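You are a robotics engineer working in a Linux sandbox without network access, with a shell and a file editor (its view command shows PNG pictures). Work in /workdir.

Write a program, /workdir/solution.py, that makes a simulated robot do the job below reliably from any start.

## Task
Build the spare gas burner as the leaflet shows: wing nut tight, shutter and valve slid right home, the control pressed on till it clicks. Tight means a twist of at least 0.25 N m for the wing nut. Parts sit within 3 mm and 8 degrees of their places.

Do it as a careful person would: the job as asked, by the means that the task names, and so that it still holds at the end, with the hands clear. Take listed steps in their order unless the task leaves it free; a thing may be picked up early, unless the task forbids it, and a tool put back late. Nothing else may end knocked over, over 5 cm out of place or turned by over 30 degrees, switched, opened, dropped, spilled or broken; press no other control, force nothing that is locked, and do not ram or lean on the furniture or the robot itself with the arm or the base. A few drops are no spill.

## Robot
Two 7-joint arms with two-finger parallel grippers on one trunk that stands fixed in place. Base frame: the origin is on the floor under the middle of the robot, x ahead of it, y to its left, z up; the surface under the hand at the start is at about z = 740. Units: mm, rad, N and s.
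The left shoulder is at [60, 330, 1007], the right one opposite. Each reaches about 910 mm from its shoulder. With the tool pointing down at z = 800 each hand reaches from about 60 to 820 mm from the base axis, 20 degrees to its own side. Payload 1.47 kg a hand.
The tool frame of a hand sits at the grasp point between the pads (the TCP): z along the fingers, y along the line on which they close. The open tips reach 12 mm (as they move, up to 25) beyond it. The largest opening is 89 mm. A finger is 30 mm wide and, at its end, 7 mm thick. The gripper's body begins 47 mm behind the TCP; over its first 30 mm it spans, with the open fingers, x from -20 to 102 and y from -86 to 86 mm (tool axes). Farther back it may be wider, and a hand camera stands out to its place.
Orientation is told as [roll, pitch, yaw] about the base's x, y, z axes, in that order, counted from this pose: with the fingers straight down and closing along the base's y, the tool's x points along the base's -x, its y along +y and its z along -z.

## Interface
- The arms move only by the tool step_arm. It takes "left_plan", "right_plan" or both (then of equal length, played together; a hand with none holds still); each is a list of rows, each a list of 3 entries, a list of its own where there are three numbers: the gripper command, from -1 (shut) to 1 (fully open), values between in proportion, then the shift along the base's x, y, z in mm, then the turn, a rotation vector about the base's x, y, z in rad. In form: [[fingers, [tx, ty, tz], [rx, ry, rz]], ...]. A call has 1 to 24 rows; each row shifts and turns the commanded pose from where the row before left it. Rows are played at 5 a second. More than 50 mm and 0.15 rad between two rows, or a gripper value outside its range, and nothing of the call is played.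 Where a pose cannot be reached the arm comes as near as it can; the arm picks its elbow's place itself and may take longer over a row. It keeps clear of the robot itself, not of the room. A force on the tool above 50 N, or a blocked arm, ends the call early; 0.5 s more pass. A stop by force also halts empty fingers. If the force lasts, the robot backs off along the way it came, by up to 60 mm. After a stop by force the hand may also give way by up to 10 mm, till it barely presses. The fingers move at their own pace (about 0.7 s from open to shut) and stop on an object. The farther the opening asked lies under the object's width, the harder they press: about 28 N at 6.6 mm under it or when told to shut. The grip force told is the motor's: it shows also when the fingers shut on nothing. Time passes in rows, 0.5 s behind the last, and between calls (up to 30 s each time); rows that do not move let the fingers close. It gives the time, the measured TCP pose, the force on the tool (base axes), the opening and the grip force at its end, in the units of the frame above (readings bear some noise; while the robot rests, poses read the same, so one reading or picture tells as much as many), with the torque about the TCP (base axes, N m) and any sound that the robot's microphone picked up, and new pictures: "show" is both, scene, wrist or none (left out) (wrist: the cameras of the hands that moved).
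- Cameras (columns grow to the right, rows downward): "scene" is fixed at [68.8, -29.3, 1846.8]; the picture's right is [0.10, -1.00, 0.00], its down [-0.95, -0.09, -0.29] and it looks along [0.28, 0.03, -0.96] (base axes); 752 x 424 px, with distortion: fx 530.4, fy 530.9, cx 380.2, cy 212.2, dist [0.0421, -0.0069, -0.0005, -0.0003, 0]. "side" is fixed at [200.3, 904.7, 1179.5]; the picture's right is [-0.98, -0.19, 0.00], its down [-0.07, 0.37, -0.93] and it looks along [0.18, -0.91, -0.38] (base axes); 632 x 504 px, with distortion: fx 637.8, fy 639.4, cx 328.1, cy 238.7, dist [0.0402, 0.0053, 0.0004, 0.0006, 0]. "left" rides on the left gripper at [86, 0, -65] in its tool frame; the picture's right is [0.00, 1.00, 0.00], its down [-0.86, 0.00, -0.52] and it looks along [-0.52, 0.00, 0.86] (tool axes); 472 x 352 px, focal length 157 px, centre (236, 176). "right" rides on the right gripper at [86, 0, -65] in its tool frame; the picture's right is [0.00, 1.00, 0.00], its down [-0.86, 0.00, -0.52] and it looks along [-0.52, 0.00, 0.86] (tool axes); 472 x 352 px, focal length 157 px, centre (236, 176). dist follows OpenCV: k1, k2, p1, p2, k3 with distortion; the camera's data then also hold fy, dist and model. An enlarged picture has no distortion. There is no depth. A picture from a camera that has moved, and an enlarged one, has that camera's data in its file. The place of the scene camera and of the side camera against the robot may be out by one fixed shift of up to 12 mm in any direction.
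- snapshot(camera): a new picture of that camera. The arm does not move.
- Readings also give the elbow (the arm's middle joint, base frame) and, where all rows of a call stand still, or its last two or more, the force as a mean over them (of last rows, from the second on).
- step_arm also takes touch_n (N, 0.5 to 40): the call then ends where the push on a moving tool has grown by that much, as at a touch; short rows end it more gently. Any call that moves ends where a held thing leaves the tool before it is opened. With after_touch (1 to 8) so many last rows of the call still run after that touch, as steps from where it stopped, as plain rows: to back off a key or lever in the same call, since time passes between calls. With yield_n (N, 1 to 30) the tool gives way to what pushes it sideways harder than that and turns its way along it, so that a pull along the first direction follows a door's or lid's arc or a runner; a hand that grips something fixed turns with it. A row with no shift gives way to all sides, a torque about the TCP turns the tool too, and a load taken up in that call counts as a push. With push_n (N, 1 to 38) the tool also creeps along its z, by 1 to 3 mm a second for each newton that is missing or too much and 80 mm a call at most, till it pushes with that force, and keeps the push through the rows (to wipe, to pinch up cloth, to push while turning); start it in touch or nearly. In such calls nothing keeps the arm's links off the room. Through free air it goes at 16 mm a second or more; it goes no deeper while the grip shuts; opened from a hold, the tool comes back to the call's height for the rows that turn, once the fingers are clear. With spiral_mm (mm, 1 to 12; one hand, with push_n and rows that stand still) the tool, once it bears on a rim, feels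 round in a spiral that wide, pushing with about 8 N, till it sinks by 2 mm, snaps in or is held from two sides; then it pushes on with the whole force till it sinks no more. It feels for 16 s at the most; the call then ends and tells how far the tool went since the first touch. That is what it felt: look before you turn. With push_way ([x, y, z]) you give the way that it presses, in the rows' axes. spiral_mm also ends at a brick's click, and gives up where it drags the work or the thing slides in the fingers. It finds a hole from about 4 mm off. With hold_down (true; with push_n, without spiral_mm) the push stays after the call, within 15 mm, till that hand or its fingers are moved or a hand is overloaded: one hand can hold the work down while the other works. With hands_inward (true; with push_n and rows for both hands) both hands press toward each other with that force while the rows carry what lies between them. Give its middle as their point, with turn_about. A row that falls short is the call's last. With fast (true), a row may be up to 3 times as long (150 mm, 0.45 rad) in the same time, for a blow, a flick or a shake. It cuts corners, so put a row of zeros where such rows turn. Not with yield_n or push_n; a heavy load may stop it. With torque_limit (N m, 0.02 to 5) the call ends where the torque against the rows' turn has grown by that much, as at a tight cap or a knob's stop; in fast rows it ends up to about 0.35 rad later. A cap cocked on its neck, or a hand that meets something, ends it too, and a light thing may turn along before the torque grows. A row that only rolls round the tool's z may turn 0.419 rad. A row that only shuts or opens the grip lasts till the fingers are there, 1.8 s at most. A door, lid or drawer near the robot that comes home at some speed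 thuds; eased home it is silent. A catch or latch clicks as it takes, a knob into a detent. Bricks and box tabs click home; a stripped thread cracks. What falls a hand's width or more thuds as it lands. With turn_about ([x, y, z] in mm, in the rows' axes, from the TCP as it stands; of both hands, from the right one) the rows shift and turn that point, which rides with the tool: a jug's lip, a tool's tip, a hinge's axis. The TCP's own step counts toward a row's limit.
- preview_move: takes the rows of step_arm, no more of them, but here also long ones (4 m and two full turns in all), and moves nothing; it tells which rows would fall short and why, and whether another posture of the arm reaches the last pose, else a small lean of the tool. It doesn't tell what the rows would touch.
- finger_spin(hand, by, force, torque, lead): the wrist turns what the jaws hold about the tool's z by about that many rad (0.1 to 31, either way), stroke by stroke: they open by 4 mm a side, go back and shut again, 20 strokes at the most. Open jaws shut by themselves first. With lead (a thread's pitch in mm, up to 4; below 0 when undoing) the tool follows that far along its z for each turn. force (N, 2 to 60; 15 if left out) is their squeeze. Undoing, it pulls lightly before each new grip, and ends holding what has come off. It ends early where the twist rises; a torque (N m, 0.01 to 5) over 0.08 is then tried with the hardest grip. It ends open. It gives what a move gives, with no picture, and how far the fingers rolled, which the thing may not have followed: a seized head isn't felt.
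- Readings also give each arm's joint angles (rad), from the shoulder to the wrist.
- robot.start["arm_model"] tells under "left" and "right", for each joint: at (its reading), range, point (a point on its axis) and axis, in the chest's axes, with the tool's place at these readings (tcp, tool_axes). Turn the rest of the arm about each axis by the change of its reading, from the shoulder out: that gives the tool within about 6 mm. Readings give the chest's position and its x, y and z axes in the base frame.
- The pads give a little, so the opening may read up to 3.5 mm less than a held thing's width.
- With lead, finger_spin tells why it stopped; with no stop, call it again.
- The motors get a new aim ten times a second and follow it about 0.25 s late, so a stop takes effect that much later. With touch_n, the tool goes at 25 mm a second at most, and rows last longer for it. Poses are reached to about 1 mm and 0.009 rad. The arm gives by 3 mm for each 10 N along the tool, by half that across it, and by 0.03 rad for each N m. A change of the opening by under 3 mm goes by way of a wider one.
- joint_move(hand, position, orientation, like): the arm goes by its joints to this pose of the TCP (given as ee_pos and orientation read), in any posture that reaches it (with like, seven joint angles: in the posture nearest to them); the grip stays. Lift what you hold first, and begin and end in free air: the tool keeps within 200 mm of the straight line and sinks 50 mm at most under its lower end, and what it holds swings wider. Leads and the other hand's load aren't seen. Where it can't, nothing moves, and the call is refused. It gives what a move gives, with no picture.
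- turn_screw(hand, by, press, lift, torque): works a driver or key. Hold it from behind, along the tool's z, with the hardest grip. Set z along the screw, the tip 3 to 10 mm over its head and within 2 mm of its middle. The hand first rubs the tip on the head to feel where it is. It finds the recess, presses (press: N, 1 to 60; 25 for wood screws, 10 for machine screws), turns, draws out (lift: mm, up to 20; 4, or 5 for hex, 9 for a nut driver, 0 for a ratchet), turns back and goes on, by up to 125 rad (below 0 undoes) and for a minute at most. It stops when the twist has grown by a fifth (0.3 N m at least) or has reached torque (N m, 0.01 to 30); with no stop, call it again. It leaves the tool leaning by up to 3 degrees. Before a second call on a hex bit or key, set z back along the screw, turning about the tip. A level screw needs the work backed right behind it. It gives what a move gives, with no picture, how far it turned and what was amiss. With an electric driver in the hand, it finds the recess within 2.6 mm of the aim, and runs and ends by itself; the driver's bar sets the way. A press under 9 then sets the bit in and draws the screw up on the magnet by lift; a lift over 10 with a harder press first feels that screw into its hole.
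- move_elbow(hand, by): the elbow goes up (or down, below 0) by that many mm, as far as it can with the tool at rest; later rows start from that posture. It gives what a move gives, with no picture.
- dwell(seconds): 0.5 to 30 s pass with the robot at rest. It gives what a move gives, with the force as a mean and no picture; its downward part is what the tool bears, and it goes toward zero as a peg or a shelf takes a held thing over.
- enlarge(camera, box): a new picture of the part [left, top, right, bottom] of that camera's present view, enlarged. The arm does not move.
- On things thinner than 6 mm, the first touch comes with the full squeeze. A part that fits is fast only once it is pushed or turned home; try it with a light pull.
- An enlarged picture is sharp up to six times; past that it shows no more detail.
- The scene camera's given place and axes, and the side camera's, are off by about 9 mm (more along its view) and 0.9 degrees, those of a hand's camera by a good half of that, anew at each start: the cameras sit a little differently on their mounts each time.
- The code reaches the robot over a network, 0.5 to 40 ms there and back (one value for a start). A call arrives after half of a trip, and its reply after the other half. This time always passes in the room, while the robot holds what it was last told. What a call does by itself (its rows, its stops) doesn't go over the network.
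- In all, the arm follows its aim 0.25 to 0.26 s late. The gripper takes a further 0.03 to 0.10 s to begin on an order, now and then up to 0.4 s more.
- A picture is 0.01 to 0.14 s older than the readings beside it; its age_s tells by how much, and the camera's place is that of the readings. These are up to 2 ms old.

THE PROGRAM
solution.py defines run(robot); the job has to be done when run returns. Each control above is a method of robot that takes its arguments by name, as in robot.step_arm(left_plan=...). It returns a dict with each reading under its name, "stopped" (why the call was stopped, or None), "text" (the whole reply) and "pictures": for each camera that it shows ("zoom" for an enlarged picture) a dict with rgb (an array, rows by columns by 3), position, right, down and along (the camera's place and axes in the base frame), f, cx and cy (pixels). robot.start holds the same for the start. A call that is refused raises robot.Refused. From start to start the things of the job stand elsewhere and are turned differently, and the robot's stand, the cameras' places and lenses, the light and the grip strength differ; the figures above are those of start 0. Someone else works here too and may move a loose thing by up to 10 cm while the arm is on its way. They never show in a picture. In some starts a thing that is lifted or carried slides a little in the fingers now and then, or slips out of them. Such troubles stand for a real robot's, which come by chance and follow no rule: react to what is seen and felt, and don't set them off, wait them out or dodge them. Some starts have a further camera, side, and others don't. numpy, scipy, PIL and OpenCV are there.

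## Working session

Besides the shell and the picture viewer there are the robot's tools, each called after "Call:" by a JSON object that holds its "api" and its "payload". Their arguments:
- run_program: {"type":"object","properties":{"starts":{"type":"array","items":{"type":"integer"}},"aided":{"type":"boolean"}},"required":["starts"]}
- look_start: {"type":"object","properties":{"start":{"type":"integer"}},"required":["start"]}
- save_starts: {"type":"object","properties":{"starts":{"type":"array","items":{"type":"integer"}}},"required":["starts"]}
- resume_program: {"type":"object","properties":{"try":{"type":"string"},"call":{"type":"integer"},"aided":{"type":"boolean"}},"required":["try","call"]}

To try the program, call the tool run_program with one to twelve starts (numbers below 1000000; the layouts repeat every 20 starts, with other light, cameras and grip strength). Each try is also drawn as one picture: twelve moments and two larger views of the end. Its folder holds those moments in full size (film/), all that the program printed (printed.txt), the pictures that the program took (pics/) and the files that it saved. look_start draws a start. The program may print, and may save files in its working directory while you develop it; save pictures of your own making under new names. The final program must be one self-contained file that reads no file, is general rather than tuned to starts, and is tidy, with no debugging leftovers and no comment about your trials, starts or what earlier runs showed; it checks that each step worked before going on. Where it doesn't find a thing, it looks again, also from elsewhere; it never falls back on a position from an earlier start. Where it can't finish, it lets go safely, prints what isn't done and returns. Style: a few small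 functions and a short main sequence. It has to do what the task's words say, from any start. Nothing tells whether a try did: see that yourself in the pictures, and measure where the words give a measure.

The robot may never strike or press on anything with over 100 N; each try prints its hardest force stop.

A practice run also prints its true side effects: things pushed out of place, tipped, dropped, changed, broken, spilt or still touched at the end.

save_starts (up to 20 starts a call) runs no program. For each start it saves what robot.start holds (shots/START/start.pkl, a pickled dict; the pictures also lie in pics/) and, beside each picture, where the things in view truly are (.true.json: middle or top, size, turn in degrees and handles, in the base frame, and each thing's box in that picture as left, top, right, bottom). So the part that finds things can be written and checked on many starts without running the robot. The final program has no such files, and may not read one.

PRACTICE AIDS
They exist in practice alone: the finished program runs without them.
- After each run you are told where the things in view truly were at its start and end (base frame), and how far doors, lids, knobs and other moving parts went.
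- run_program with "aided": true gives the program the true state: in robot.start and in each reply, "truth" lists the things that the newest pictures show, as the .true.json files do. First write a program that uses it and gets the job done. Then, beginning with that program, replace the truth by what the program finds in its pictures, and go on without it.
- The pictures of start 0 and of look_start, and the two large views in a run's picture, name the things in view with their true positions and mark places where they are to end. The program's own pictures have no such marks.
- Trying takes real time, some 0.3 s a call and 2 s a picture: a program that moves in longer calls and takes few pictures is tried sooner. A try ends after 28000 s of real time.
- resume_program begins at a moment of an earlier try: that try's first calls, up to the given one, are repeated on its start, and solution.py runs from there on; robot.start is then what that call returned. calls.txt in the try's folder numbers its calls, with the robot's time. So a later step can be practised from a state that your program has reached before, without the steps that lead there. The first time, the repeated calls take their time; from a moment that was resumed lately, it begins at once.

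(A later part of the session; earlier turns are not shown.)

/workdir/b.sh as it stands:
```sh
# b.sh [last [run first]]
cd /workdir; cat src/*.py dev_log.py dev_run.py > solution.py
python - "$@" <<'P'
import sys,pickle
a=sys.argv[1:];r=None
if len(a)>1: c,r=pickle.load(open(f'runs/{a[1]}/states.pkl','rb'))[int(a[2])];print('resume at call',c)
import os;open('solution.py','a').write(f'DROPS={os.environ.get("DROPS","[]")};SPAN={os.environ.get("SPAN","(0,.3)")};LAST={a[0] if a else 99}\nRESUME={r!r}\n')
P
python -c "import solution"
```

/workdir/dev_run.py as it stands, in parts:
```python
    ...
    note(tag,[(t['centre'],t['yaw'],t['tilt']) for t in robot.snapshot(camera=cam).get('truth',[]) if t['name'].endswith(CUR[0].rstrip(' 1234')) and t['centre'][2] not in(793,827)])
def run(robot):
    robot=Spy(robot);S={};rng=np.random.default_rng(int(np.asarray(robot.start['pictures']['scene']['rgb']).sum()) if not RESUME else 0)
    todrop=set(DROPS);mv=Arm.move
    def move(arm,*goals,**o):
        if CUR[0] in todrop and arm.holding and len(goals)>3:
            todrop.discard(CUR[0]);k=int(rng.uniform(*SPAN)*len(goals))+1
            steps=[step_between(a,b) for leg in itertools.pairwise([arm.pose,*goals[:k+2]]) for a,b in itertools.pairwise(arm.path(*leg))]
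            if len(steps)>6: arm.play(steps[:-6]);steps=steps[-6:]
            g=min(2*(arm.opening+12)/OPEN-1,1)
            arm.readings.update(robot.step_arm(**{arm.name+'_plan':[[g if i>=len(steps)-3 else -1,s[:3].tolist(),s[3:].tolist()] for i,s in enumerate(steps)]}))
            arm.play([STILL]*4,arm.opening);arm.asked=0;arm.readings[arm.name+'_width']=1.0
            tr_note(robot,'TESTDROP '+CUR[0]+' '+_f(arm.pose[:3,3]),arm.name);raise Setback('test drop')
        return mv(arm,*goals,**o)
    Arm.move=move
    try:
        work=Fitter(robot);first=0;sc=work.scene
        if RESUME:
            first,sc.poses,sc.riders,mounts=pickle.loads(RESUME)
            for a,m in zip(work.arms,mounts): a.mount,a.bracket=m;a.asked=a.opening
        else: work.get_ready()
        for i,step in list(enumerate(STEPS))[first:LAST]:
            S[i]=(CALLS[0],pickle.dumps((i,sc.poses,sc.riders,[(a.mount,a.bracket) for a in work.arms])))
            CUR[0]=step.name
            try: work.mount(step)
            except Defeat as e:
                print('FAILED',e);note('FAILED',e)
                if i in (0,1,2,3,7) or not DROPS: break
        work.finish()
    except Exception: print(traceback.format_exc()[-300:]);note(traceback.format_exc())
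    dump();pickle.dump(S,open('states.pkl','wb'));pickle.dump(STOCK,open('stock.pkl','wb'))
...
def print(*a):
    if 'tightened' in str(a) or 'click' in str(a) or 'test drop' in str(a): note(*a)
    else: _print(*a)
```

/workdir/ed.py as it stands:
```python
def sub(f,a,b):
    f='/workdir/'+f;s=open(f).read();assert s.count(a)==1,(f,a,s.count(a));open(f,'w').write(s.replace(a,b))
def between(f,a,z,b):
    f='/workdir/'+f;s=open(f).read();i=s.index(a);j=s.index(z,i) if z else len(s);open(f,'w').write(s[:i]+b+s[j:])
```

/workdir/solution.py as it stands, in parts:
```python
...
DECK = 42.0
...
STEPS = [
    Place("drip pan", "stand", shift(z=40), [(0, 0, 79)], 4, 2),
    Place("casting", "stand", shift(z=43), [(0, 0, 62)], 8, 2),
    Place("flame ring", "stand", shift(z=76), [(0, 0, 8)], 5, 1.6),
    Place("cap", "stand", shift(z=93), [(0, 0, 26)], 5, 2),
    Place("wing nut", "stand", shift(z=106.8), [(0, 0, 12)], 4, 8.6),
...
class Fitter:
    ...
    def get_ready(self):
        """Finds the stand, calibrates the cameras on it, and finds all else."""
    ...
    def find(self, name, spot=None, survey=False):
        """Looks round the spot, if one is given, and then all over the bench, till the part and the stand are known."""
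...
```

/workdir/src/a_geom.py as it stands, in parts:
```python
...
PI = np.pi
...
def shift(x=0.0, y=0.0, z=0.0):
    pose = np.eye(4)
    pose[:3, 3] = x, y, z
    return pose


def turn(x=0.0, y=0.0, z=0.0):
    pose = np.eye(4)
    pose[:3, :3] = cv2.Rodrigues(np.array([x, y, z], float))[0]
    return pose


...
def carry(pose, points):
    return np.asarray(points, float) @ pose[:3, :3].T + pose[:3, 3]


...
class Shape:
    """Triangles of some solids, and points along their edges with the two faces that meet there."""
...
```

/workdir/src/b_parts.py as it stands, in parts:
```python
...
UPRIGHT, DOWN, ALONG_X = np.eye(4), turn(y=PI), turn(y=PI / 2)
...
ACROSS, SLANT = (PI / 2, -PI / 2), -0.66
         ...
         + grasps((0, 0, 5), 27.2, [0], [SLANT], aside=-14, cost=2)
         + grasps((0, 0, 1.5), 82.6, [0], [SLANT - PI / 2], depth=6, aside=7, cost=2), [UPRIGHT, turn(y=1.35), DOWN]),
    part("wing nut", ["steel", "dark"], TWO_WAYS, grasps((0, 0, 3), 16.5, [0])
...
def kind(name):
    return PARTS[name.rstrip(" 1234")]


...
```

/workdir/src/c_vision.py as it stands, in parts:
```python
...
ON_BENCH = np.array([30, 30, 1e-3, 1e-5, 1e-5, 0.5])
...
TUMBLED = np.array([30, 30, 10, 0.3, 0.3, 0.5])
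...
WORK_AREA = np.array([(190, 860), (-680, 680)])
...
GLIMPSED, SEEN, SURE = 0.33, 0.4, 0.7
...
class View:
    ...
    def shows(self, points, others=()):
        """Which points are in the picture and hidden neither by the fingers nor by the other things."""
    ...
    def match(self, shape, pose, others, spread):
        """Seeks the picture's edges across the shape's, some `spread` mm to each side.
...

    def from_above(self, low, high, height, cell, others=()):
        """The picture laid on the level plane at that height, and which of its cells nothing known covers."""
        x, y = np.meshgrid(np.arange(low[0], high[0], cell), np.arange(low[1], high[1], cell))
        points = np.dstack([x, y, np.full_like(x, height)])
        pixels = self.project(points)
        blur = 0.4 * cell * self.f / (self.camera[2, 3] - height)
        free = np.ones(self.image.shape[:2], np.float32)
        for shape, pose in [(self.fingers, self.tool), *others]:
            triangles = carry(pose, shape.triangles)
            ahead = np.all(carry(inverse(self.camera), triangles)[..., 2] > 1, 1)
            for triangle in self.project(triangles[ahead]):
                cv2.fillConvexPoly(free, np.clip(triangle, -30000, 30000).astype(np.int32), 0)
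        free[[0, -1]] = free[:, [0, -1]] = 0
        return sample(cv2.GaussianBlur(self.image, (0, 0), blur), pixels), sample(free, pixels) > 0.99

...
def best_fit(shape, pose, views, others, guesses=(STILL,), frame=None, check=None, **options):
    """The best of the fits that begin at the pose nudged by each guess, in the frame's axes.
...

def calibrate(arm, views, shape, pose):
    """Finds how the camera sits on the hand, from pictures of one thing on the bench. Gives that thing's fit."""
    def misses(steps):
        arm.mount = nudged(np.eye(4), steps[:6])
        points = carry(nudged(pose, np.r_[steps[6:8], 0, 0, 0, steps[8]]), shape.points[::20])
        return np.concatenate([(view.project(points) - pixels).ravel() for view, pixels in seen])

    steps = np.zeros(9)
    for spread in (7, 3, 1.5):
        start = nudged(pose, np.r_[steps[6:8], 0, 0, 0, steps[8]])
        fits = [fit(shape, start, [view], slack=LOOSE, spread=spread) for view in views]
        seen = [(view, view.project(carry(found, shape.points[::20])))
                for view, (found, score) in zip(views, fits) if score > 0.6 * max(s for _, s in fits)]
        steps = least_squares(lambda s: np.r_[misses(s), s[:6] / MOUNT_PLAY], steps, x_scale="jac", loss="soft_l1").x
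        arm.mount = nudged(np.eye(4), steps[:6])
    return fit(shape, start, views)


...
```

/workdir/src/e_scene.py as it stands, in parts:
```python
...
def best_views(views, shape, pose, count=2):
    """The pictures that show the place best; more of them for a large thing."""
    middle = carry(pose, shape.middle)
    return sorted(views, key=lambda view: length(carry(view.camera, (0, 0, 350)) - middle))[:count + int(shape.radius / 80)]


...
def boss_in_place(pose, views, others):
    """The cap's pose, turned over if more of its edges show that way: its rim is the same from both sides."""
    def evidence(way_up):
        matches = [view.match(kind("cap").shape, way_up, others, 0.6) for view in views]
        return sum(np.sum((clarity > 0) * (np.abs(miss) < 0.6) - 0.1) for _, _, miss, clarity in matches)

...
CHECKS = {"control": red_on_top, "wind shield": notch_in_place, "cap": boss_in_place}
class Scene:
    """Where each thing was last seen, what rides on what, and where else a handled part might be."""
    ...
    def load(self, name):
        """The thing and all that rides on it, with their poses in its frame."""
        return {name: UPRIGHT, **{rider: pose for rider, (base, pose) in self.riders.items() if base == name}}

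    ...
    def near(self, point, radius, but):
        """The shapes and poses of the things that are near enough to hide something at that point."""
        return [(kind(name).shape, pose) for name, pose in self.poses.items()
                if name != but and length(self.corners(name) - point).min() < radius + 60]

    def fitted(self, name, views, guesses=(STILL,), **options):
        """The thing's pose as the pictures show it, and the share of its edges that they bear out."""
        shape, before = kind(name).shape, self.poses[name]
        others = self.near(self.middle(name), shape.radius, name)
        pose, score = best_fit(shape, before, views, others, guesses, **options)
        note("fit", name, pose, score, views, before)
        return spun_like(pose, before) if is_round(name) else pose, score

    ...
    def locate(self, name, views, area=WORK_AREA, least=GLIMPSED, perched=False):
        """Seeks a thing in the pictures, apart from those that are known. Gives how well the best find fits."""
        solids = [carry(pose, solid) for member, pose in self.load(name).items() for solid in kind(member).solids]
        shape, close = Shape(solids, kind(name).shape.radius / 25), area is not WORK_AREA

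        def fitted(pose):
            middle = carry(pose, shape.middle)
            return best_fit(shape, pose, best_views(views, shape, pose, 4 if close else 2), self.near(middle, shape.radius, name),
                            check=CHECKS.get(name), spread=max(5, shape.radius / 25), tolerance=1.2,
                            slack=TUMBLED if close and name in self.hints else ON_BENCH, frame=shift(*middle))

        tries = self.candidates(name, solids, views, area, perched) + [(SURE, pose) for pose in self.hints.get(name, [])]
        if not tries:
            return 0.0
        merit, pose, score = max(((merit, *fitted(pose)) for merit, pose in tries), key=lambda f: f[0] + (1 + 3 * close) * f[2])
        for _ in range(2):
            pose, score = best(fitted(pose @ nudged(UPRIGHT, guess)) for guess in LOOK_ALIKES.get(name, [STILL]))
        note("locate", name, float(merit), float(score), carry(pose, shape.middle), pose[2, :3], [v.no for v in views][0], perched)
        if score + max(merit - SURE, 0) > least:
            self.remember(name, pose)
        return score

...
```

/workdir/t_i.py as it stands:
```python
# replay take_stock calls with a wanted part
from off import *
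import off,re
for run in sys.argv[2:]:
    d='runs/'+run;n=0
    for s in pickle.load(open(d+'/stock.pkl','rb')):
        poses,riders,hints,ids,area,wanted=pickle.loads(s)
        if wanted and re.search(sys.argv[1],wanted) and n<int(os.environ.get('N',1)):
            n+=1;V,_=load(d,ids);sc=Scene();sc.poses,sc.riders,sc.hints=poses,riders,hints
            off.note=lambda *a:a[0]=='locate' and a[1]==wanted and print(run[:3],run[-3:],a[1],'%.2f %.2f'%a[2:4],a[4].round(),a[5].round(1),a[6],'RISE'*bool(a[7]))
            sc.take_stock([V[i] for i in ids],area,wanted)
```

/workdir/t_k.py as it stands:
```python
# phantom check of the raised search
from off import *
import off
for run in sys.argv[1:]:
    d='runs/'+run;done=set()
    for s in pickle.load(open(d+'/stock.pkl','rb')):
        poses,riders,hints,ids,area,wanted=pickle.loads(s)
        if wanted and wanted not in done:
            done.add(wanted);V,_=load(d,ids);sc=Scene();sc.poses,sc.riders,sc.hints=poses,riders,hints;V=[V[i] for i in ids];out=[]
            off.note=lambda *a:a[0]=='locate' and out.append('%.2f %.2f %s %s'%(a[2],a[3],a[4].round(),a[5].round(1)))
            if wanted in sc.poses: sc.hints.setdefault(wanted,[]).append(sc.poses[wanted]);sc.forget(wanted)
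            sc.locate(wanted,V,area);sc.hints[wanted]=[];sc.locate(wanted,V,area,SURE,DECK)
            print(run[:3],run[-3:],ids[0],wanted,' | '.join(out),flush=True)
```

View /tmp/m.png

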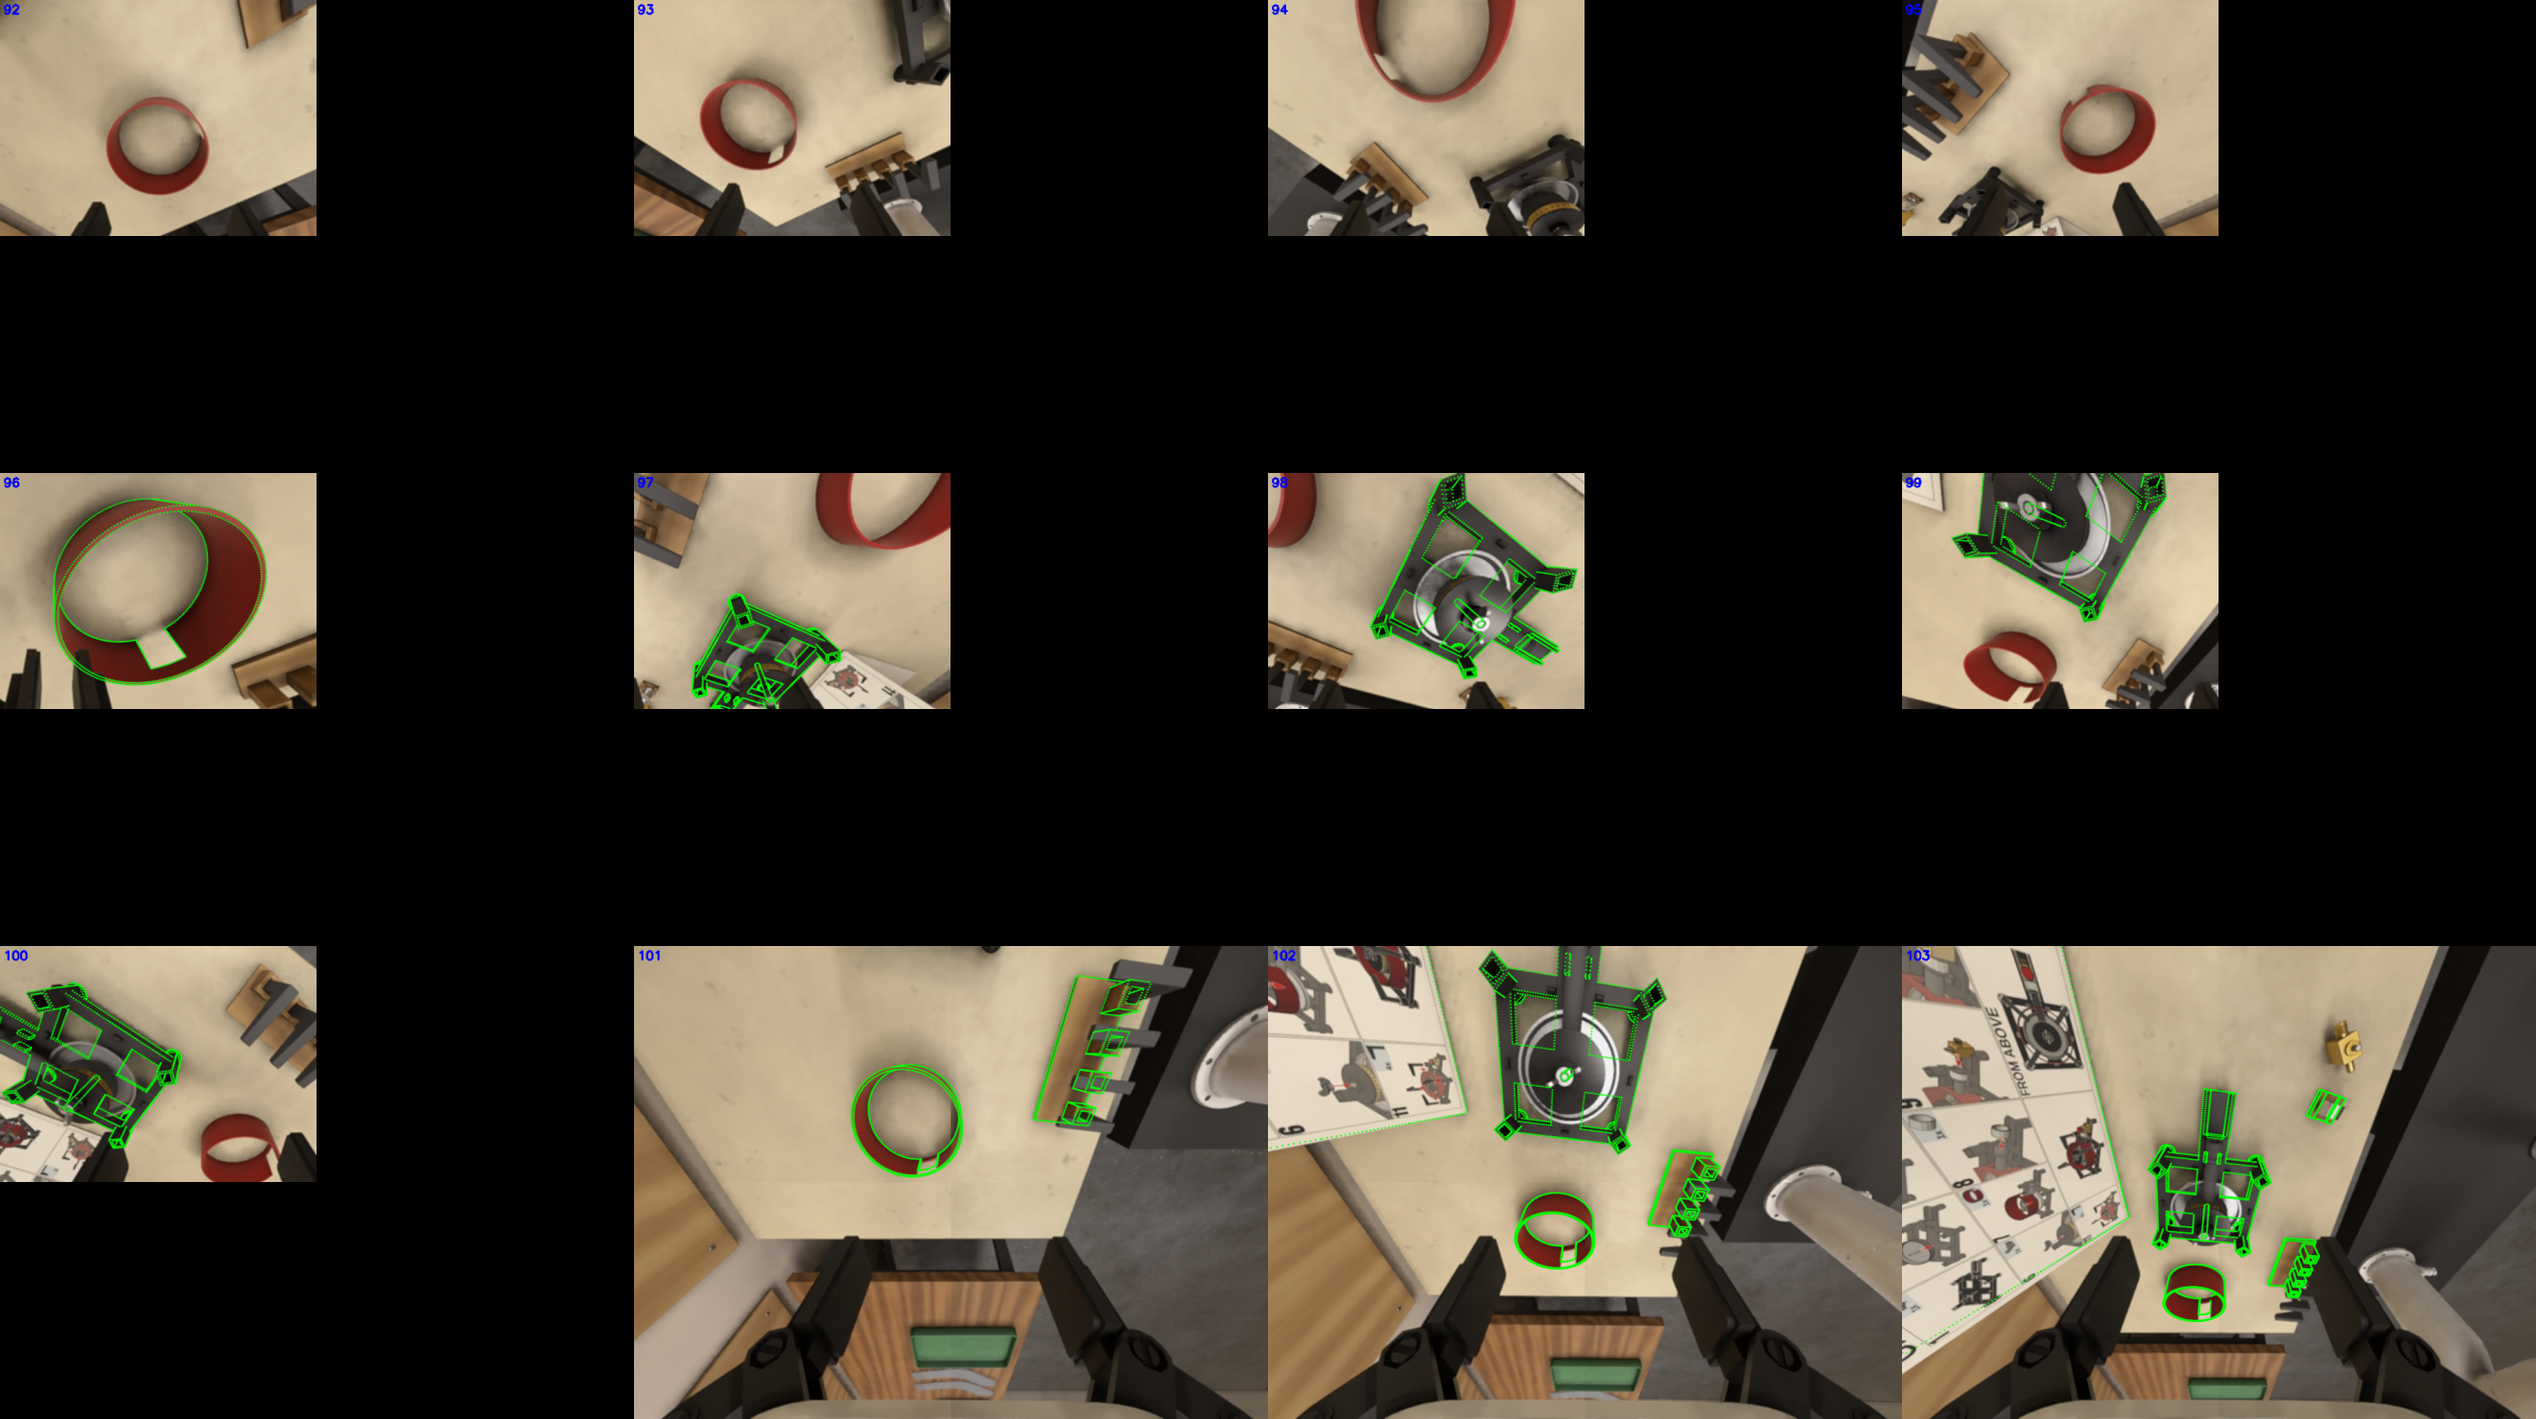

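```bash
cd /workdir; python - <<'P'
from ed import *
sub('src/c_vision.py','''    def from_above(self''','''    def confirms(self, shape, pose, others):
        """The shape's edge points that ought to show, and which of them do."""
        points, _, miss, clarity = self.match(shape, pose, others, 0.6)
        return points, (clarity > 0) & (np.abs(miss) < 0.6)

    def from_above(self''')
sub('src/c_vision.py','''def calibrate(''','''def seen_through(shape, pose, views, others):
    """Whether the pictures show the edges that the shape would hide, so that it cannot be there."""
    votes = 0
    for view, other in itertools.product(views, others):
        points, seen = view.confirms(*other, others)
        votes += np.sum(seen[~view.shows(points, [(shape, pose)])] - 0.4)
    return votes > 10


def calibrate(''')
between('src/e_scene.py','    def evidence(way_up)','CHECKS','''    return max(pose, pose @ shift(z=3) @ DOWN, key=lambda way_up: sum(
        np.sum(view.confirms(kind("cap").shape, way_up, others)[1] - 0.1) for view in views))


''')
P
cat > t_o.py <<'P'
# seen-through statistics for the seat hint and for the pose found in the run
from off import *
import off,re
def stat(shape,pose,views,others):
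    s=np.concatenate([[]]+[seen[~v.shows(p,[(shape,pose)])] for v in views for o in others for p,seen in [v.confirms(*o,others)]])
    return '%4d %.2f'%(len(s),s.mean() if len(s) else 0)
for run in sys.argv[1:]:
    d='runs/'+run;done=set();S=[pickle.loads(s) for s in pickle.load(open(d+'/stock.pkl','rb'))];N=pickle.load(open(d+'/notes.pkl','rb'))
    for poses,riders,hints,ids,area,w in S:
        if w in hints and w not in done:
            done.add(w);V,_=load(d,ids);sc=Scene();sc.poses=poses;V=[V[i] for i in ids];sh=kind(w).shape;out=[]
            nxt=[n[4] for n in N if n[0]==w and n[3][0]>ids[-1]][:1]
            for p in [hints[w][min(1,len(hints[w])-1)]]+nxt:
                m=carry(p,sh.middle);o=sc.near(m,sh.radius,w)
                p,s=best_fit(sh,p,V,o,check=CHECKS.get(w),spread=5,tolerance=1.2,slack=TUMBLED,frame=shift(*m))
                out.append('%.2f z%d %s'%(s,carry(p,sh.middle)[2],stat(sh,p,V,o)) if s>.3 else '-')
            if out[0]!='-' or len(out)>1 and out[1]!='-' and int(out[1].split()[2])>30: print(run[:3],run[-3:],w,' | '.join(out),flush=True)
P
python t_o.py $(cd runs; ls -d 031* 025* 024*) > o1.txt & python t_o.py $(cd runs; ls -d 022* 021* 023*) > o2.txt; wait; cat o1.txt o2.txt | sort -k3,4 -s
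```

```text
031 t45 cap - | 0.83 z758  999 0.04
031 t57 cap 0.53 z839  224 0.23 | 0.80 z746    0 0.00
031 t52 cap 0.59 z824  310 0.45 | 0.84 z796  670 0.05
031 t43 cap 0.65 z824  259 0.45 | 0.84 z745   53 0.00
025 167 cap 0.68 z825  778 0.28 | 0.75 z748    4 0.25
031 t47 cap 0.68 z824  602 0.23 | 0.78 z747    7 0.00
031 t49 cap 0.73 z824  306 0.36 | 0.73 z770  180 0.19
031 t58 cap 0.74 z826  144 0.60 | 0.82 z747    0 0.00
025 160 casting - | 0.34 z764  175 0.37
022 141 control 0.31 z836  413 0.23 | 0.78 z749    0 0.00
021 115 control 0.78 z837  981 0.05 | 0.76 z837  983 0.05
023 202 control 0.78 z836  838 0.06
024 212 control 0.88 z749    0 0.00 | 0.88 z749    0 0.00
025 162 drip pan - | 0.91 z747  129 0.03
025 163 drip pan - | 0.88 z762  938 0.00
025 167 drip pan - | 0.80 z772  557 0.05
025 171 drip pan - | 0.91 z762  987 0.03
025 174 drip pan - | 0.89 z757 1245 0.03
025 178 drip pan - | 0.89 z760 1893 0.01
024 217 flame ring 0.38 z812  109 0.33 | 0.84 z748    0 0.00
025 166 flame ring 0.31 z790   32 0.22 | 0.85 z747    0 0.00
025 167 flame ring 0.39 z807   68 0.32 | 0.85 z748    0 0.00
031 t41 flame ring 0.39 z819 1098 0.68 | 0.39 z816  800 0.68
031 t43 flame ring 0.31 z824  604 0.59 | 0.86 z749  611 0.03
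031 t45 flame ring 0.43 z819 1102 0.52 | 0.88 z747    0 0.00
031 t49 flame ring 0.32 z818  411 0.60 | 0.89 z812  682 0.04
031 t52 flame ring 0.36 z827 1293 0.77 | 0.88 z748  186 0.01
031 t54 flame ring 0.35 z827  461 0.78 | 0.83 z748    0 0.00
024 218 pot support 2 - | 0.73 z793  391 0.02
021 111 pot support 1 0.80 z826  391 0.01
021 111 pot support 2 0.74 z827  529 0.01
021 111 pot support 3 0.74 z827  601 0.03
021 111 pot support 4 - | 0.78 z793  313 0.00
021 114 pot support 1 0.79 z827  433 0.02
021 114 pot support 2 0.75 z827  471 0.03
021 114 pot support 4 0.80 z827  527 0.04
021 115 pot support 1 0.80 z827  321 0.02 | 0.78 z827  324 0.02
021 115 pot support 2 0.81 z827  389 0.04
021 120 pot support 1 0.78 z827  424 0.04
021 120 pot support 2 0.78 z827  370 0.02
021 120 pot support 4 0.77 z827  618 0.03
021 123 pot support 2 0.72 z827  591 0.02 | 0.71 z827  593 0.03
021 125 pot support 1 0.79 z827  394 0.02
021 125 pot support 2 0.76 z827  463 0.02
021 127 pot support 2 0.76 z826  508 0.05
021 130 pot support 2 - | 0.76 z793  320 0.01
021 130 pot support 4 0.76 z827  573 0.02
021 133 pot support 2 0.83 z826  374 0.01
021 133 pot support 4 - | 0.74 z793  361 0.02
021 136 pot support 1 0.78 z826  399 0.03
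021 136 pot support 2 0.77 z827  496 0.03
021 136 pot support 3 0.75 z826  590 0.01
021 136 pot support 4 0.75 z827  638 0.01
021 137 pot support 1 - | 0.85 z793  396 0.05
021 137 pot support 2 0.76 z827  514 0.01
021 137 pot support 4 0.77 z827  464 0.01
021 138 pot support 1 0.76 z826  392 0.03
021 138 pot support 2 0.75 z827  430 0.02
022 143 pot support 2 0.75 z827  594 0.02
022 145 pot support 2 0.73 z827  486 0.01
022 145 pot support 4 0.75 z827  417 0.04
022 148 pot support 1 - | 0.80 z745   40 0.15
022 148 pot support 2 0.72 z827  524 0.02
022 148 pot support 3 - | 0.81 z753   81 0.01
022 148 pot support 4 0.75 z827  568 0.03
022 149 pot support 2 0.76 z827  501 0.01
022 152 pot support 1 - | 0.85 z768  209 0.02
022 152 pot support 2 0.75 z826  367 0.02
022 152 pot support 4 0.77 z826  494 0.02
022 156 pot support 2 0.77 z827  479 0.02
022 156 pot support 3 - | 0.77 z755   72 0.00
022 156 pot support 4 0.74 z827  640 0.02
022 157 pot support 2 0.73 z827  508 0.02
022 157 shutter - | 0.40 z758  110 0.02
022 152 shutter 0.32 z808  108 0.26 | -
022 141 shutter 0.34 z802  104 0.11 | 0.62 z749    0 0.00
022 145 shutter 0.42 z802   93 0.26 | -
021 138 valve - | 0.70 z770   74 0.16
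025 166 wind shield - | 0.81 z770  158 0.08
031 t45 wind shield - | 0.80 z770   68 0.00
031 t54 wind shield - | 0.78 z792  415 0.02
021 133 wind shield 0.82 z809 1658 0.03 | 0.82 z809 1658 0.03
024 214 wing nut 0.69 z860  176 0.11 | 0.69 z860  176 0.11
022 157 wing nut 0.77 z856    0 0.00 | 0.42 z749    0 0.00
```

```bash
cd /workdir; python - <<'P'
from ed import *
sub('src/c_vision.py','''[(shape, pose)])] - 0.4)
    return votes > 10''','''[(shape, pose)])] - 0.16)
    return votes > 8''')
between('src/e_scene.py','        def fitted(pose):','        tries = self.cand','''        def fitted(guess):
            middle, seen = carry(guess, shape.middle), best_views(views, shape, guess, 4 if close else 2)
            others = self.near(middle, shape.radius, name)
            pose, score = best_fit(shape, guess, seen, others, check=CHECKS.get(name), spread=max(5, shape.radius / 25),
                                   tolerance=1.2, slack=TUMBLED if close and handled else ON_BENCH, frame=shift(*middle))
            return pose, 0.0 if handled and score > GLIMPSED and seen_through(shape, pose, seen, others) else score

''')
sub('src/e_scene.py','shape, close = Shape(solids, kind(name).shape.radius / 25), area is not WORK_AREA','shape, close, handled = Shape(solids, kind(name).shape.radius / 25), area is not WORK_AREA, name in self.hints')
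sub('src/b_parts.py','[UPRIGHT, turn(y=1.35), DOWN]','[UPRIGHT, turn(y=1.38), DOWN]')
sub('src/b_parts.py','82.6, [0], [SLANT - PI / 2], depth=6, aside=7','82.6, [0], [-2.17], depth=5, aside=7')
sub('t_i.py','if wanted and re','if wanted in hints and re')
P
python t_f.py | grep -A3 -E "^cap"; (time N=1 python t_i.py shield 031_start40 031_start47 031_start52 031_start57 > o1.txt) 2>&1 | grep real & (N=1 python t_i.py cap 031_start43 031_start49 031_start58;N=1 python t_i.py ring 031_start41) >o2.txt; wait; cat o1.txt o2.txt; for s in 40 41 43 47 49 52 57; do grep -A3 TESTDROP runs/031_start$s/notes.txt | grep SETBACK | tail -1; done
```

```text
cap
   [0. 0. 1.] [5.5, 4.4, -99]
   [-0.98  0.    0.19] [-99, 22.3, 1.7]
   [-0.  0. -1.] [-99, -99, 2.5]
real	2m39.649s
031 t40 wind shield 0.58 0.64 [532. 408. 772.] [ 0.  0. -1.] 97 
031 t40 wind shield 0.51 0.44 [622.  83. 814.] [0.4 0.5 0.8] 97 RISE
031 t47 wind shield 0.70 0.88 [556. 140. 815.] [ 1.   0.1 -0. ] 80 
031 t52 wind shield 0.43 0.00 [325. 175. 802.] [1.  0.  0.1] 82 
031 t52 wind shield 0.72 0.83 [467.  84. 814.] [-0.4  0.6  0.7] 82 RISE
031 t57 wind shield 0.70 0.23 [527.  63. 921.] [-0.2 -0.1  1. ] 93 
031 t57 wind shield 0.73 0.87 [552. 173. 812.] [ 0.6 -0.3  0.7] 93 RISE
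031 t43 cap 0.77 0.83 [ 448. -107.  746.] [-0.  0. -1.] 52 
031 t49 cap 0.70 0.24 [501.   2. 878.] [-0.4 -0.2  0.9] 42 
031 t49 cap 0.81 0.73 [562. -89. 770.] [ 0.6 -0.   0.8] 42 RISE
031 t58 cap 0.85 0.83 [ 575. -110.  747.] [-0.  0.  1.] 79 
031 t41 flame ring 0.35 0.30 [ 636. -178.  710.] [-0.6 -0.8 -0. ] 29 
031 t41 flame ring 0.72 0.79 [595. -63. 808.] [-0.7 -0.   0.7] 29 RISE
659 913.0 SETBACK wind shield test drop
161 249.5 SETBACK flame ring test drop
335 492.3 SETBACK cap test drop
520 694.0 SETBACK wind shield test drop
244 390.4 SETBACK cap test drop
536 735.8 SETBACK wind shield test drop
598 852.9 SETBACK wind shield test drop
```

```bash
cd /workdir; python - <<'P'
from ed import *
sub('dev_run.py','''        else: work.get_ready()''','''        elif RESUMES:
            first,sc.poses,sc.riders,sc.hints,mounts,spot=pickle.loads(RESUMES[min(RESUMES,key=lambda t:abs(t-robot.start['time']))]);LAST=first+1
            for a,m in zip(work.arms,mounts): a.mount,a.bracket=m;a.asked=a.opening
            work.find(STEPS[first].name,spot)
        else: work.get_ready()''')
sub('dev_run.py','def run(robot):\n','RESUMES=None\ndef run(robot):\n    global LAST\n')
sub('t_k.py','SURE,DECK','SURE,True');sub('t_k.py','if wanted and','if wanted in hints and')
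P
cat > rs2.py <<'P'
# rs2.py run:stepindex:call ...  resume just after a forced drop
import sys,pickle,os
from off import STEPS
os.system('sh b.sh');R={}
for a in sys.argv[1:]:
    run,step,call=a.split(':');step=int(step);name=STEPS[step].name
    mounts=pickle.loads(pickle.load(open(f'runs/{run}/states.pkl','rb'))[step][1])[3]
    poses,riders,hints,ids,area,w=[s for s in map(pickle.loads,pickle.load(open(f'runs/{run}/stock.pkl','rb'))) if s[-1]==name and name in s[2]][0]
    l=[l.split() for l in open(f'runs/{run}/calls.txt') if l.split()[0]==call][0];print(run,l)
    R[float(l[1])]=pickle.dumps((step,poses,riders,hints,mounts,__import__('numpy').r_[area.mean(1),760]))
open('solution.py','a').write(f'RESUMES={R!r}\n')
P
python rs2.py 031_start40:5:658 031_start41:2:160 031_start43:3:334 031_start47:5:519 031_start49:3:243 031_start52:5:535 031_start57:5:597
nohup python t_k.py 022_start141 022_start143 022_start145 022_start148 022_start149 022_start152 022_start156 022_start157 > o3.txt 2>&1 &
```

```text
031_start40 ['658', '913.0', 's', 'step_arm']
031_start41 ['160', '249.5', 's', 'step_arm']
031_start43 ['334', '492.3', 's', 'step_arm']
031_start47 ['519', '694.0', 's', 'step_arm']
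031_start49 ['243', '390.4', 's', 'step_arm']
031_start52 ['535', '735.8', 's', 'step_arm']
031_start57 ['597', '852.9', 's', 'step_arm']
```

Call:
{"api": "resume_program", "payload": {"try": "031_start41", "call": 160, "aided": true}}

```text
start 41: the program crashed; ended at 250 s after 0 calls; force stops 0; side effects: none; picture: runs/032_start41/film.png
truly, at the start (base frame, mm): burner stand middle [623.0, -32.0, 798.0], turned -87.0 degrees; drip pan middle [492.0, -460.0, 747.0], turned -73.0 degrees; burner casting middle [425.0, 7.0, 760.0], turned -90.0 degrees; flame ring middle [606.0, -239.0, 749.0], turned 0.0 degrees; burner cap middle [647.0, -459.0, 747.0], turned -143.0 degrees; wind shield middle [739.0, 269.0, 770.0], turned -35.0 degrees; gas valve middle [468.0, -219.0, 769.0], turned 60.0 degrees; air shutter middle [454.0, -139.0, 761.0], turned 6.0 degrees; pot support middle [469.0, 315.0, 793.0], turned -166.0 degrees; pot support middle [480.0, 272.0, 793.0], turned -166.0 degrees; pot support middle [491.0, 230.0, 793.0], turned -166.0 degrees; pot support middle [502.0, 187.0, 793.0], turned -166.0 degrees; wing nut middle [672.0, -362.0, 749.0], turned -158.0 degrees; gas control middle [412.0, -295.0, 749.0], turned -65.0 degrees; support holder middle [477.0, 249.0, 760.0], turned -76.0 degrees; shutter rest middle [454.0, -139.0, 745.0], turned -84.0 degrees
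truly, at the end (base frame, mm): burner stand middle [623.0, -32.0, 798.0], turned -87.0 degrees; drip pan middle [620.0, 18.0, 787.0], turned -72.0 degrees; burner casting middle [623.0, -30.0, 803.0], turned -87.0 degrees; flame ring middle [595.0, -64.0, 808.0], turned -4.0 degrees; burner cap middle [647.0, -459.0, 747.0], turned -143.0 degrees; wind shield middle [739.0, 269.0, 770.0], turned -35.0 degrees; gas valve middle [468.0, -219.0, 769.0], turned 60.0 degrees; air shutter middle [454.0, -139.0, 761.0], turned 6.0 degrees; pot support middle [469.0, 315.0, 793.0], turned -166.0 degrees; pot support middle [480.0, 272.0, 793.0], turned -166.0 degrees; pot support middle [491.0, 230.0, 793.0], turned -166.0 degrees; pot support middle [502.0, 187.0, 793.0], turned -166.0 degrees; wing nut middle [672.0, -362.0, 749.0], turned -158.0 degrees; gas control middle [412.0, -295.0, 749.0], turned -65.0 degrees; shutter rest middle [454.0, -139.0, 745.0], turned -84.0 degrees; leaflet middle [876.0, -103.0, 873.0], turned -83.0 degrees
Traceback (most recent call last):
  File "solution.py", line 1469, in run
    robot=Spy(robot);S={};rng=np.random.default_rng(int(np.asarray(robot.start['pictures']['scene']['rgb']).sum()) if not RESUME else 0)
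                                                                   ~~~~~~~~~~~~~~~~~~~~~~~^^^^^^^^^
KeyError: 'scene'
```

Call:
{"api": "resume_program", "payload": {"try": "031_start43", "call": 334, "aided": true}}

```text
start 43: the program crashed; ended at 492 s after 0 calls; force stops 0; side effects: none; picture: runs/033_start43/film.png
truly, at the start (base frame, mm): burner stand middle [572.0, -30.0, 798.0], turned -83.0 degrees; drip pan middle [398.0, -365.0, 747.0], turned -86.0 degrees; burner casting middle [391.0, 97.0, 760.0], turned -89.0 degrees; flame ring middle [576.0, -269.0, 749.0], turned 3.0 degrees; burner cap middle [568.0, -403.0, 747.0], turned 82.0 degrees; wind shield middle [614.0, 371.0, 770.0], turned 29.0 degrees; gas valve middle [430.0, -159.0, 769.0], turned -80.0 degrees; air shutter middle [367.0, -43.0, 761.0], turned 9.0 degrees; pot support middle [433.0, 403.0, 793.0], turned 163.0 degrees; pot support middle [420.0, 361.0, 793.0], turned 163.0 degrees; pot support middle [408.0, 319.0, 793.0], turned 163.0 degrees; pot support middle [395.0, 277.0, 793.0], turned 163.0 degrees; wing nut middle [444.0, -256.0, 749.0], turned -167.0 degrees; gas control middle [369.0, -203.0, 749.0], turned -107.0 degrees; shutter rest middle [367.0, -43.0, 745.0], turned -81.0 degrees; support holder middle [406.0, 343.0, 760.0], turned -107.0 degrees
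truly, at the end (base frame, mm): burner stand middle [572.0, -30.0, 798.0], turned -83.0 degrees; drip pan middle [567.0, 20.0, 787.0], turned -115.0 degrees; burner casting middle [572.0, -27.0, 803.0], turned -83.0 degrees; flame ring middle [567.0, 21.0, 825.0], turned 39.0 degrees; burner cap middle [449.0, -107.0, 747.0], turned -8.0 degrees; wind shield middle [614.0, 371.0, 770.0], turned 29.0 degrees; gas valve middle [422.0, -160.0, 769.0], turned -59.0 degrees; air shutter middle [356.0, -38.0, 762.0], turned -175.0 degrees; pot support middle [433.0, 403.0, 793.0], turned 163.0 degrees; pot support middle [420.0, 361.0, 793.0], turned 163.0 degrees; pot support middle [408.0, 319.0, 793.0], turned 163.0 degrees; pot support middle [395.0, 277.0, 793.0], turned 163.0 degrees; wing nut middle [444.0, -256.0, 749.0], turned -167.0 degrees; gas control middle [369.0, -203.0, 749.0], turned -107.0 degrees; shutter rest middle [356.0, -37.0, 745.0], turned -84.0 degrees; leaflet middle [843.0, -6.0, 873.0], turned -96.0 degrees
Traceback (most recent call last):
  File "solution.py", line 1469, in run
    robot=Spy(robot);S={};rng=np.random.default_rng(int(np.asarray(robot.start['pictures']['scene']['rgb']).sum()) if not RESUME else 0)
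                                                                   ~~~~~~~~~~~~~~~~~~~~~~~^^^^^^^^^
KeyError: 'scene'
```

Call:
{"api": "resume_program", "payload": {"try": "031_start49", "call": 243, "aided": true}}

```text
start 49: the program crashed; ended at 390 s after 0 calls; force stops 0; side effects: none; picture: runs/034_start49/film.png
truly, at the start (base frame, mm): burner stand middle [503.0, 31.0, 798.0], turned -86.0 degrees; drip pan middle [337.0, -300.0, 747.0], turned 72.0 degrees; burner casting middle [260.0, 170.0, 760.0], turned -106.0 degrees; flame ring middle [508.0, -182.0, 749.0], turned -84.0 degrees; burner cap middle [533.0, -303.0, 747.0], turned 75.0 degrees; wind shield middle [576.0, 328.0, 770.0], turned -19.0 degrees; gas valve middle [295.0, -91.0, 769.0], turned 38.0 degrees; air shutter middle [289.0, 39.0, 761.0], turned -2.0 degrees; pot support middle [291.0, 437.0, 793.0], turned -159.0 degrees; pot support middle [306.0, 396.0, 793.0], turned -159.0 degrees; pot support middle [322.0, 354.0, 793.0], turned -159.0 degrees; pot support middle [338.0, 313.0, 793.0], turned -159.0 degrees; wing nut middle [346.0, -173.0, 749.0], turned -81.0 degrees; gas control middle [278.0, -180.0, 749.0], turned -25.0 degrees; shutter rest middle [289.0, 39.0, 745.0], turned -92.0 degrees; leaflet middle [743.0, -2.0, 873.0], turned -87.0 degrees
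truly, at the end (base frame, mm): burner stand middle [503.0, 31.0, 798.0], turned -86.0 degrees; drip pan middle [500.0, 82.0, 787.0], turned 76.0 degrees; burner casting middle [503.0, 34.0, 803.0], turned -86.0 degrees; flame ring middle [499.0, 82.0, 825.0], turned -34.0 degrees; burner cap middle [562.0, -89.0, 770.0], turned 116.0 degrees; wind shield middle [576.0, 328.0, 770.0], turned -19.0 degrees; gas valve middle [295.0, -91.0, 769.0], turned 38.0 degrees; air shutter middle [289.0, 39.0, 761.0], turned -2.0 degrees; pot support middle [291.0, 437.0, 793.0], turned -159.0 degrees; pot support middle [306.0, 396.0, 793.0], turned -159.0 degrees; pot support middle [322.0, 354.0, 793.0], turned -159.0 degrees; pot support middle [338.0, 313.0, 793.0], turned -159.0 degrees; wing nut middle [346.0, -173.0, 749.0], turned -81.0 degrees; gas control middle [278.0, -180.0, 749.0], turned -25.0 degrees; leaflet middle [743.0, -2.0, 873.0], turned -87.0 degrees; shutter rest middle [289.0, 39.0, 745.0], turned -92.0 degrees
Traceback (most recent call last):
  File "solution.py", line 1469, in run
    robot=Spy(robot);S={};rng=np.random.default_rng(int(np.asarray(robot.start['pictures']['scene']['rgb']).sum()) if not RESUME else 0)
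                                                                   ~~~~~~~~~~~~~~~~~~~~~~~^^^^^^^^^
KeyError: 'scene'
```

Call:
{"api": "resume_program", "payload": {"try": "031_start40", "call": 658, "aided": true}}

```text
start 40: the program crashed; ended at 913 s after 0 calls; force stops 0; side effects: none; picture: runs/035_start40/film.png
truly, at the start (base frame, mm): burner stand middle [488.0, 68.0, 798.0], turned -97.0 degrees; drip pan middle [333.0, -416.0, 747.0], turned 153.0 degrees; burner casting middle [298.0, 102.0, 760.0], turned -90.0 degrees; flame ring middle [521.0, -183.0, 749.0], turned 145.0 degrees; burner cap middle [516.0, -307.0, 747.0], turned -3.0 degrees; wind shield middle [462.0, 398.0, 770.0], turned 168.0 degrees; gas valve middle [311.0, -124.0, 769.0], turned -59.0 degrees; air shutter middle [307.0, -47.0, 761.0], turned -16.0 degrees; pot support middle [312.0, 394.0, 793.0], turned 174.0 degrees; pot support middle [307.0, 350.0, 793.0], turned 174.0 degrees; pot support middle [302.0, 306.0, 793.0], turned 174.0 degrees; pot support middle [297.0, 262.0, 793.0], turned 174.0 degrees; wing nut middle [375.0, -119.0, 749.0], turned -12.0 degrees; gas control middle [265.0, -294.0, 749.0], turned 161.0 degrees; shutter rest middle [307.0, -47.0, 745.0], turned -106.0 degrees; support holder middle [296.0, 329.0, 760.0], turned -96.0 degrees
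truly, at the end (base frame, mm): burner stand middle [488.0, 68.0, 798.0], turned -97.0 degrees; drip pan middle [495.0, 119.0, 787.0], turned 175.0 degrees; burner casting middle [488.0, 70.0, 803.0], turned -97.0 degrees; flame ring middle [494.0, 119.0, 824.0], turned -153.0 degrees; burner cap middle [494.0, 119.0, 840.0], turned 158.0 degrees; wind shield middle [532.0, 407.0, 770.0], turned 108.0 degrees; gas valve middle [311.0, -124.0, 769.0], turned -59.0 degrees; air shutter middle [307.0, -47.0, 761.0], turned -16.0 degrees; pot support middle [312.0, 394.0, 793.0], turned 174.0 degrees; pot support middle [307.0, 350.0, 793.0], turned 174.0 degrees; pot support middle [302.0, 306.0, 793.0], turned 174.0 degrees; pot support middle [297.0, 262.0, 793.0], turned 174.0 degrees; wing nut middle [494.0, 119.0, 856.0], turned 25.0 degrees; gas control middle [265.0, -294.0, 749.0], turned 161.0 degrees; support holder middle [296.0, 329.0, 760.0], turned -96.0 degrees; shutter rest middle [307.0, -47.0, 745.0], turned -106.0 degrees
Traceback (most recent call last):
  File "solution.py", line 1469, in run
    robot=Spy(robot);S={};rng=np.random.default_rng(int(np.asarray(robot.start['pictures']['scene']['rgb']).sum()) if not RESUME else 0)
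                                                                   ~~~~~~~~~~~~~~~~~~~~~~~^^^^^^^^^
KeyError: 'scene'
```

Call:
{"api": "resume_program", "payload": {"try": "031_start47", "call": 519, "aided": true}}

```text
start 47: the program crashed; ended at 694 s after 0 calls; force stops 0; side effects: none; picture: runs/036_start47/film.png
truly, at the start (base frame, mm): burner stand middle [553.0, -89.0, 798.0], turned -86.0 degrees; drip pan middle [418.0, -505.0, 747.0], turned -81.0 degrees; burner casting middle [339.0, 58.0, 760.0], turned 62.0 degrees; flame ring middle [648.0, -367.0, 749.0], turned -161.0 degrees; burner cap middle [525.0, -341.0, 747.0], turned 123.0 degrees; wind shield middle [556.0, 303.0, 770.0], turned -112.0 degrees; gas valve middle [406.0, -210.0, 769.0], turned 77.0 degrees; air shutter middle [336.0, -168.0, 761.0], turned -22.0 degrees; pot support middle [382.0, 331.0, 793.0], turned 173.0 degrees; pot support middle [377.0, 287.0, 793.0], turned 173.0 degrees; pot support middle [372.0, 244.0, 793.0], turned 173.0 degrees; pot support middle [367.0, 200.0, 793.0], turned 173.0 degrees; wing nut middle [397.0, -356.0, 749.0], turned -102.0 degrees; gas control middle [400.0, -281.0, 749.0], turned -33.0 degrees; shutter rest middle [336.0, -168.0, 745.0], turned -112.0 degrees; support holder middle [366.0, 267.0, 760.0], turned -97.0 degrees
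truly, at the end (base frame, mm): burner stand middle [553.0, -89.0, 798.0], turned -86.0 degrees; drip pan middle [548.0, -39.0, 787.0], turned -69.0 degrees; burner casting middle [552.0, -86.0, 803.0], turned -85.0 degrees; flame ring middle [548.0, -37.0, 824.0], turned -57.0 degrees; burner cap middle [549.0, -38.0, 840.0], turned -146.0 degrees; wind shield middle [577.0, 147.0, 815.0], turned 18.0 degrees; gas valve middle [406.0, -210.0, 769.0], turned 77.0 degrees; air shutter middle [336.0, -168.0, 761.0], turned -22.0 degrees; pot support middle [382.0, 331.0, 793.0], turned 173.0 degrees; pot support middle [377.0, 287.0, 793.0], turned 173.0 degrees; pot support middle [372.0, 244.0, 793.0], turned 173.0 degrees; pot support middle [367.0, 200.0, 793.0], turned 173.0 degrees; wing nut middle [549.0, -38.0, 856.0], turned -111.0 degrees; gas control middle [400.0, -281.0, 749.0], turned -33.0 degrees; leaflet middle [796.0, 1.0, 873.0], turned -96.0 degrees; support holder middle [366.0, 267.0, 760.0], turned -97.0 degrees
Traceback (most recent call last):
  File "solution.py", line 1469, in run
    robot=Spy(robot);S={};rng=np.random.default_rng(int(np.asarray(robot.start['pictures']['scene']['rgb']).sum()) if not RESUME else 0)
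                                                                   ~~~~~~~~~~~~~~~~~~~~~~~^^^^^^^^^
KeyError: 'scene'
```

Call:
{"api": "resume_program", "payload": {"try": "031_start52", "call": 535, "aided": true}}

```text
start 52: the program crashed; ended at 736 s after 0 calls; force stops 0; side effects: none; picture: runs/037_start52/film.png
truly, at the start (base frame, mm): burner stand middle [508.0, -53.0, 798.0], turned -85.0 degrees; drip pan middle [336.0, -483.0, 747.0], turned -94.0 degrees; burner casting middle [317.0, -26.0, 760.0], turned -84.0 degrees; flame ring middle [476.0, -308.0, 749.0], turned -124.0 degrees; burner cap middle [550.0, -529.0, 747.0], turned -147.0 degrees; wind shield middle [490.0, 280.0, 770.0], turned 69.0 degrees; gas valve middle [333.0, -282.0, 769.0], turned -86.0 degrees; air shutter middle [325.0, -163.0, 761.0], turned -12.0 degrees; pot support middle [332.0, 246.0, 793.0], turned 171.0 degrees; pot support middle [325.0, 202.0, 793.0], turned 171.0 degrees; pot support middle [318.0, 159.0, 793.0], turned 171.0 degrees; pot support middle [311.0, 115.0, 793.0], turned 171.0 degrees; wing nut middle [394.0, -329.0, 749.0], turned 85.0 degrees; gas control middle [289.0, -361.0, 749.0], turned -63.0 degrees; support holder middle [313.0, 182.0, 760.0], turned -99.0 degrees; leaflet middle [757.0, -2.0, 873.0], turned -93.0 degrees
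truly, at the end (base frame, mm): burner stand middle [508.0, -53.0, 798.0], turned -85.0 degrees; drip pan middle [503.0, -2.0, 787.0], turned -25.0 degrees; burner casting middle [508.0, -51.0, 803.0], turned -85.0 degrees; flame ring middle [503.0, -3.0, 824.0], turned -44.0 degrees; burner cap middle [504.0, -3.0, 840.0], turned -107.0 degrees; wind shield middle [466.0, 83.0, 814.0], turned 172.0 degrees; gas valve middle [332.0, -287.0, 769.0], turned -78.0 degrees; air shutter middle [304.0, -153.0, 762.0], turned 152.0 degrees; pot support middle [332.0, 246.0, 793.0], turned 171.0 degrees; pot support middle [325.0, 202.0, 793.0], turned 171.0 degrees; pot support middle [318.0, 159.0, 793.0], turned 171.0 degrees; pot support middle [311.0, 115.0, 793.0], turned 171.0 degrees; wing nut middle [503.0, -2.0, 856.0], turned 59.0 degrees; gas control middle [289.0, -361.0, 749.0], turned -63.0 degrees; support holder middle [313.0, 182.0, 760.0], turned -99.0 degrees; leaflet middle [757.0, -2.0, 873.0], turned -93.0 degrees
Traceback (most recent call last):
  File "solution.py", line 1469, in run
    robot=Spy(robot);S={};rng=np.random.default_rng(int(np.asarray(robot.start['pictures']['scene']['rgb']).sum()) if not RESUME else 0)
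                                                                   ~~~~~~~~~~~~~~~~~~~~~~~^^^^^^^^^
KeyError: 'scene'
```

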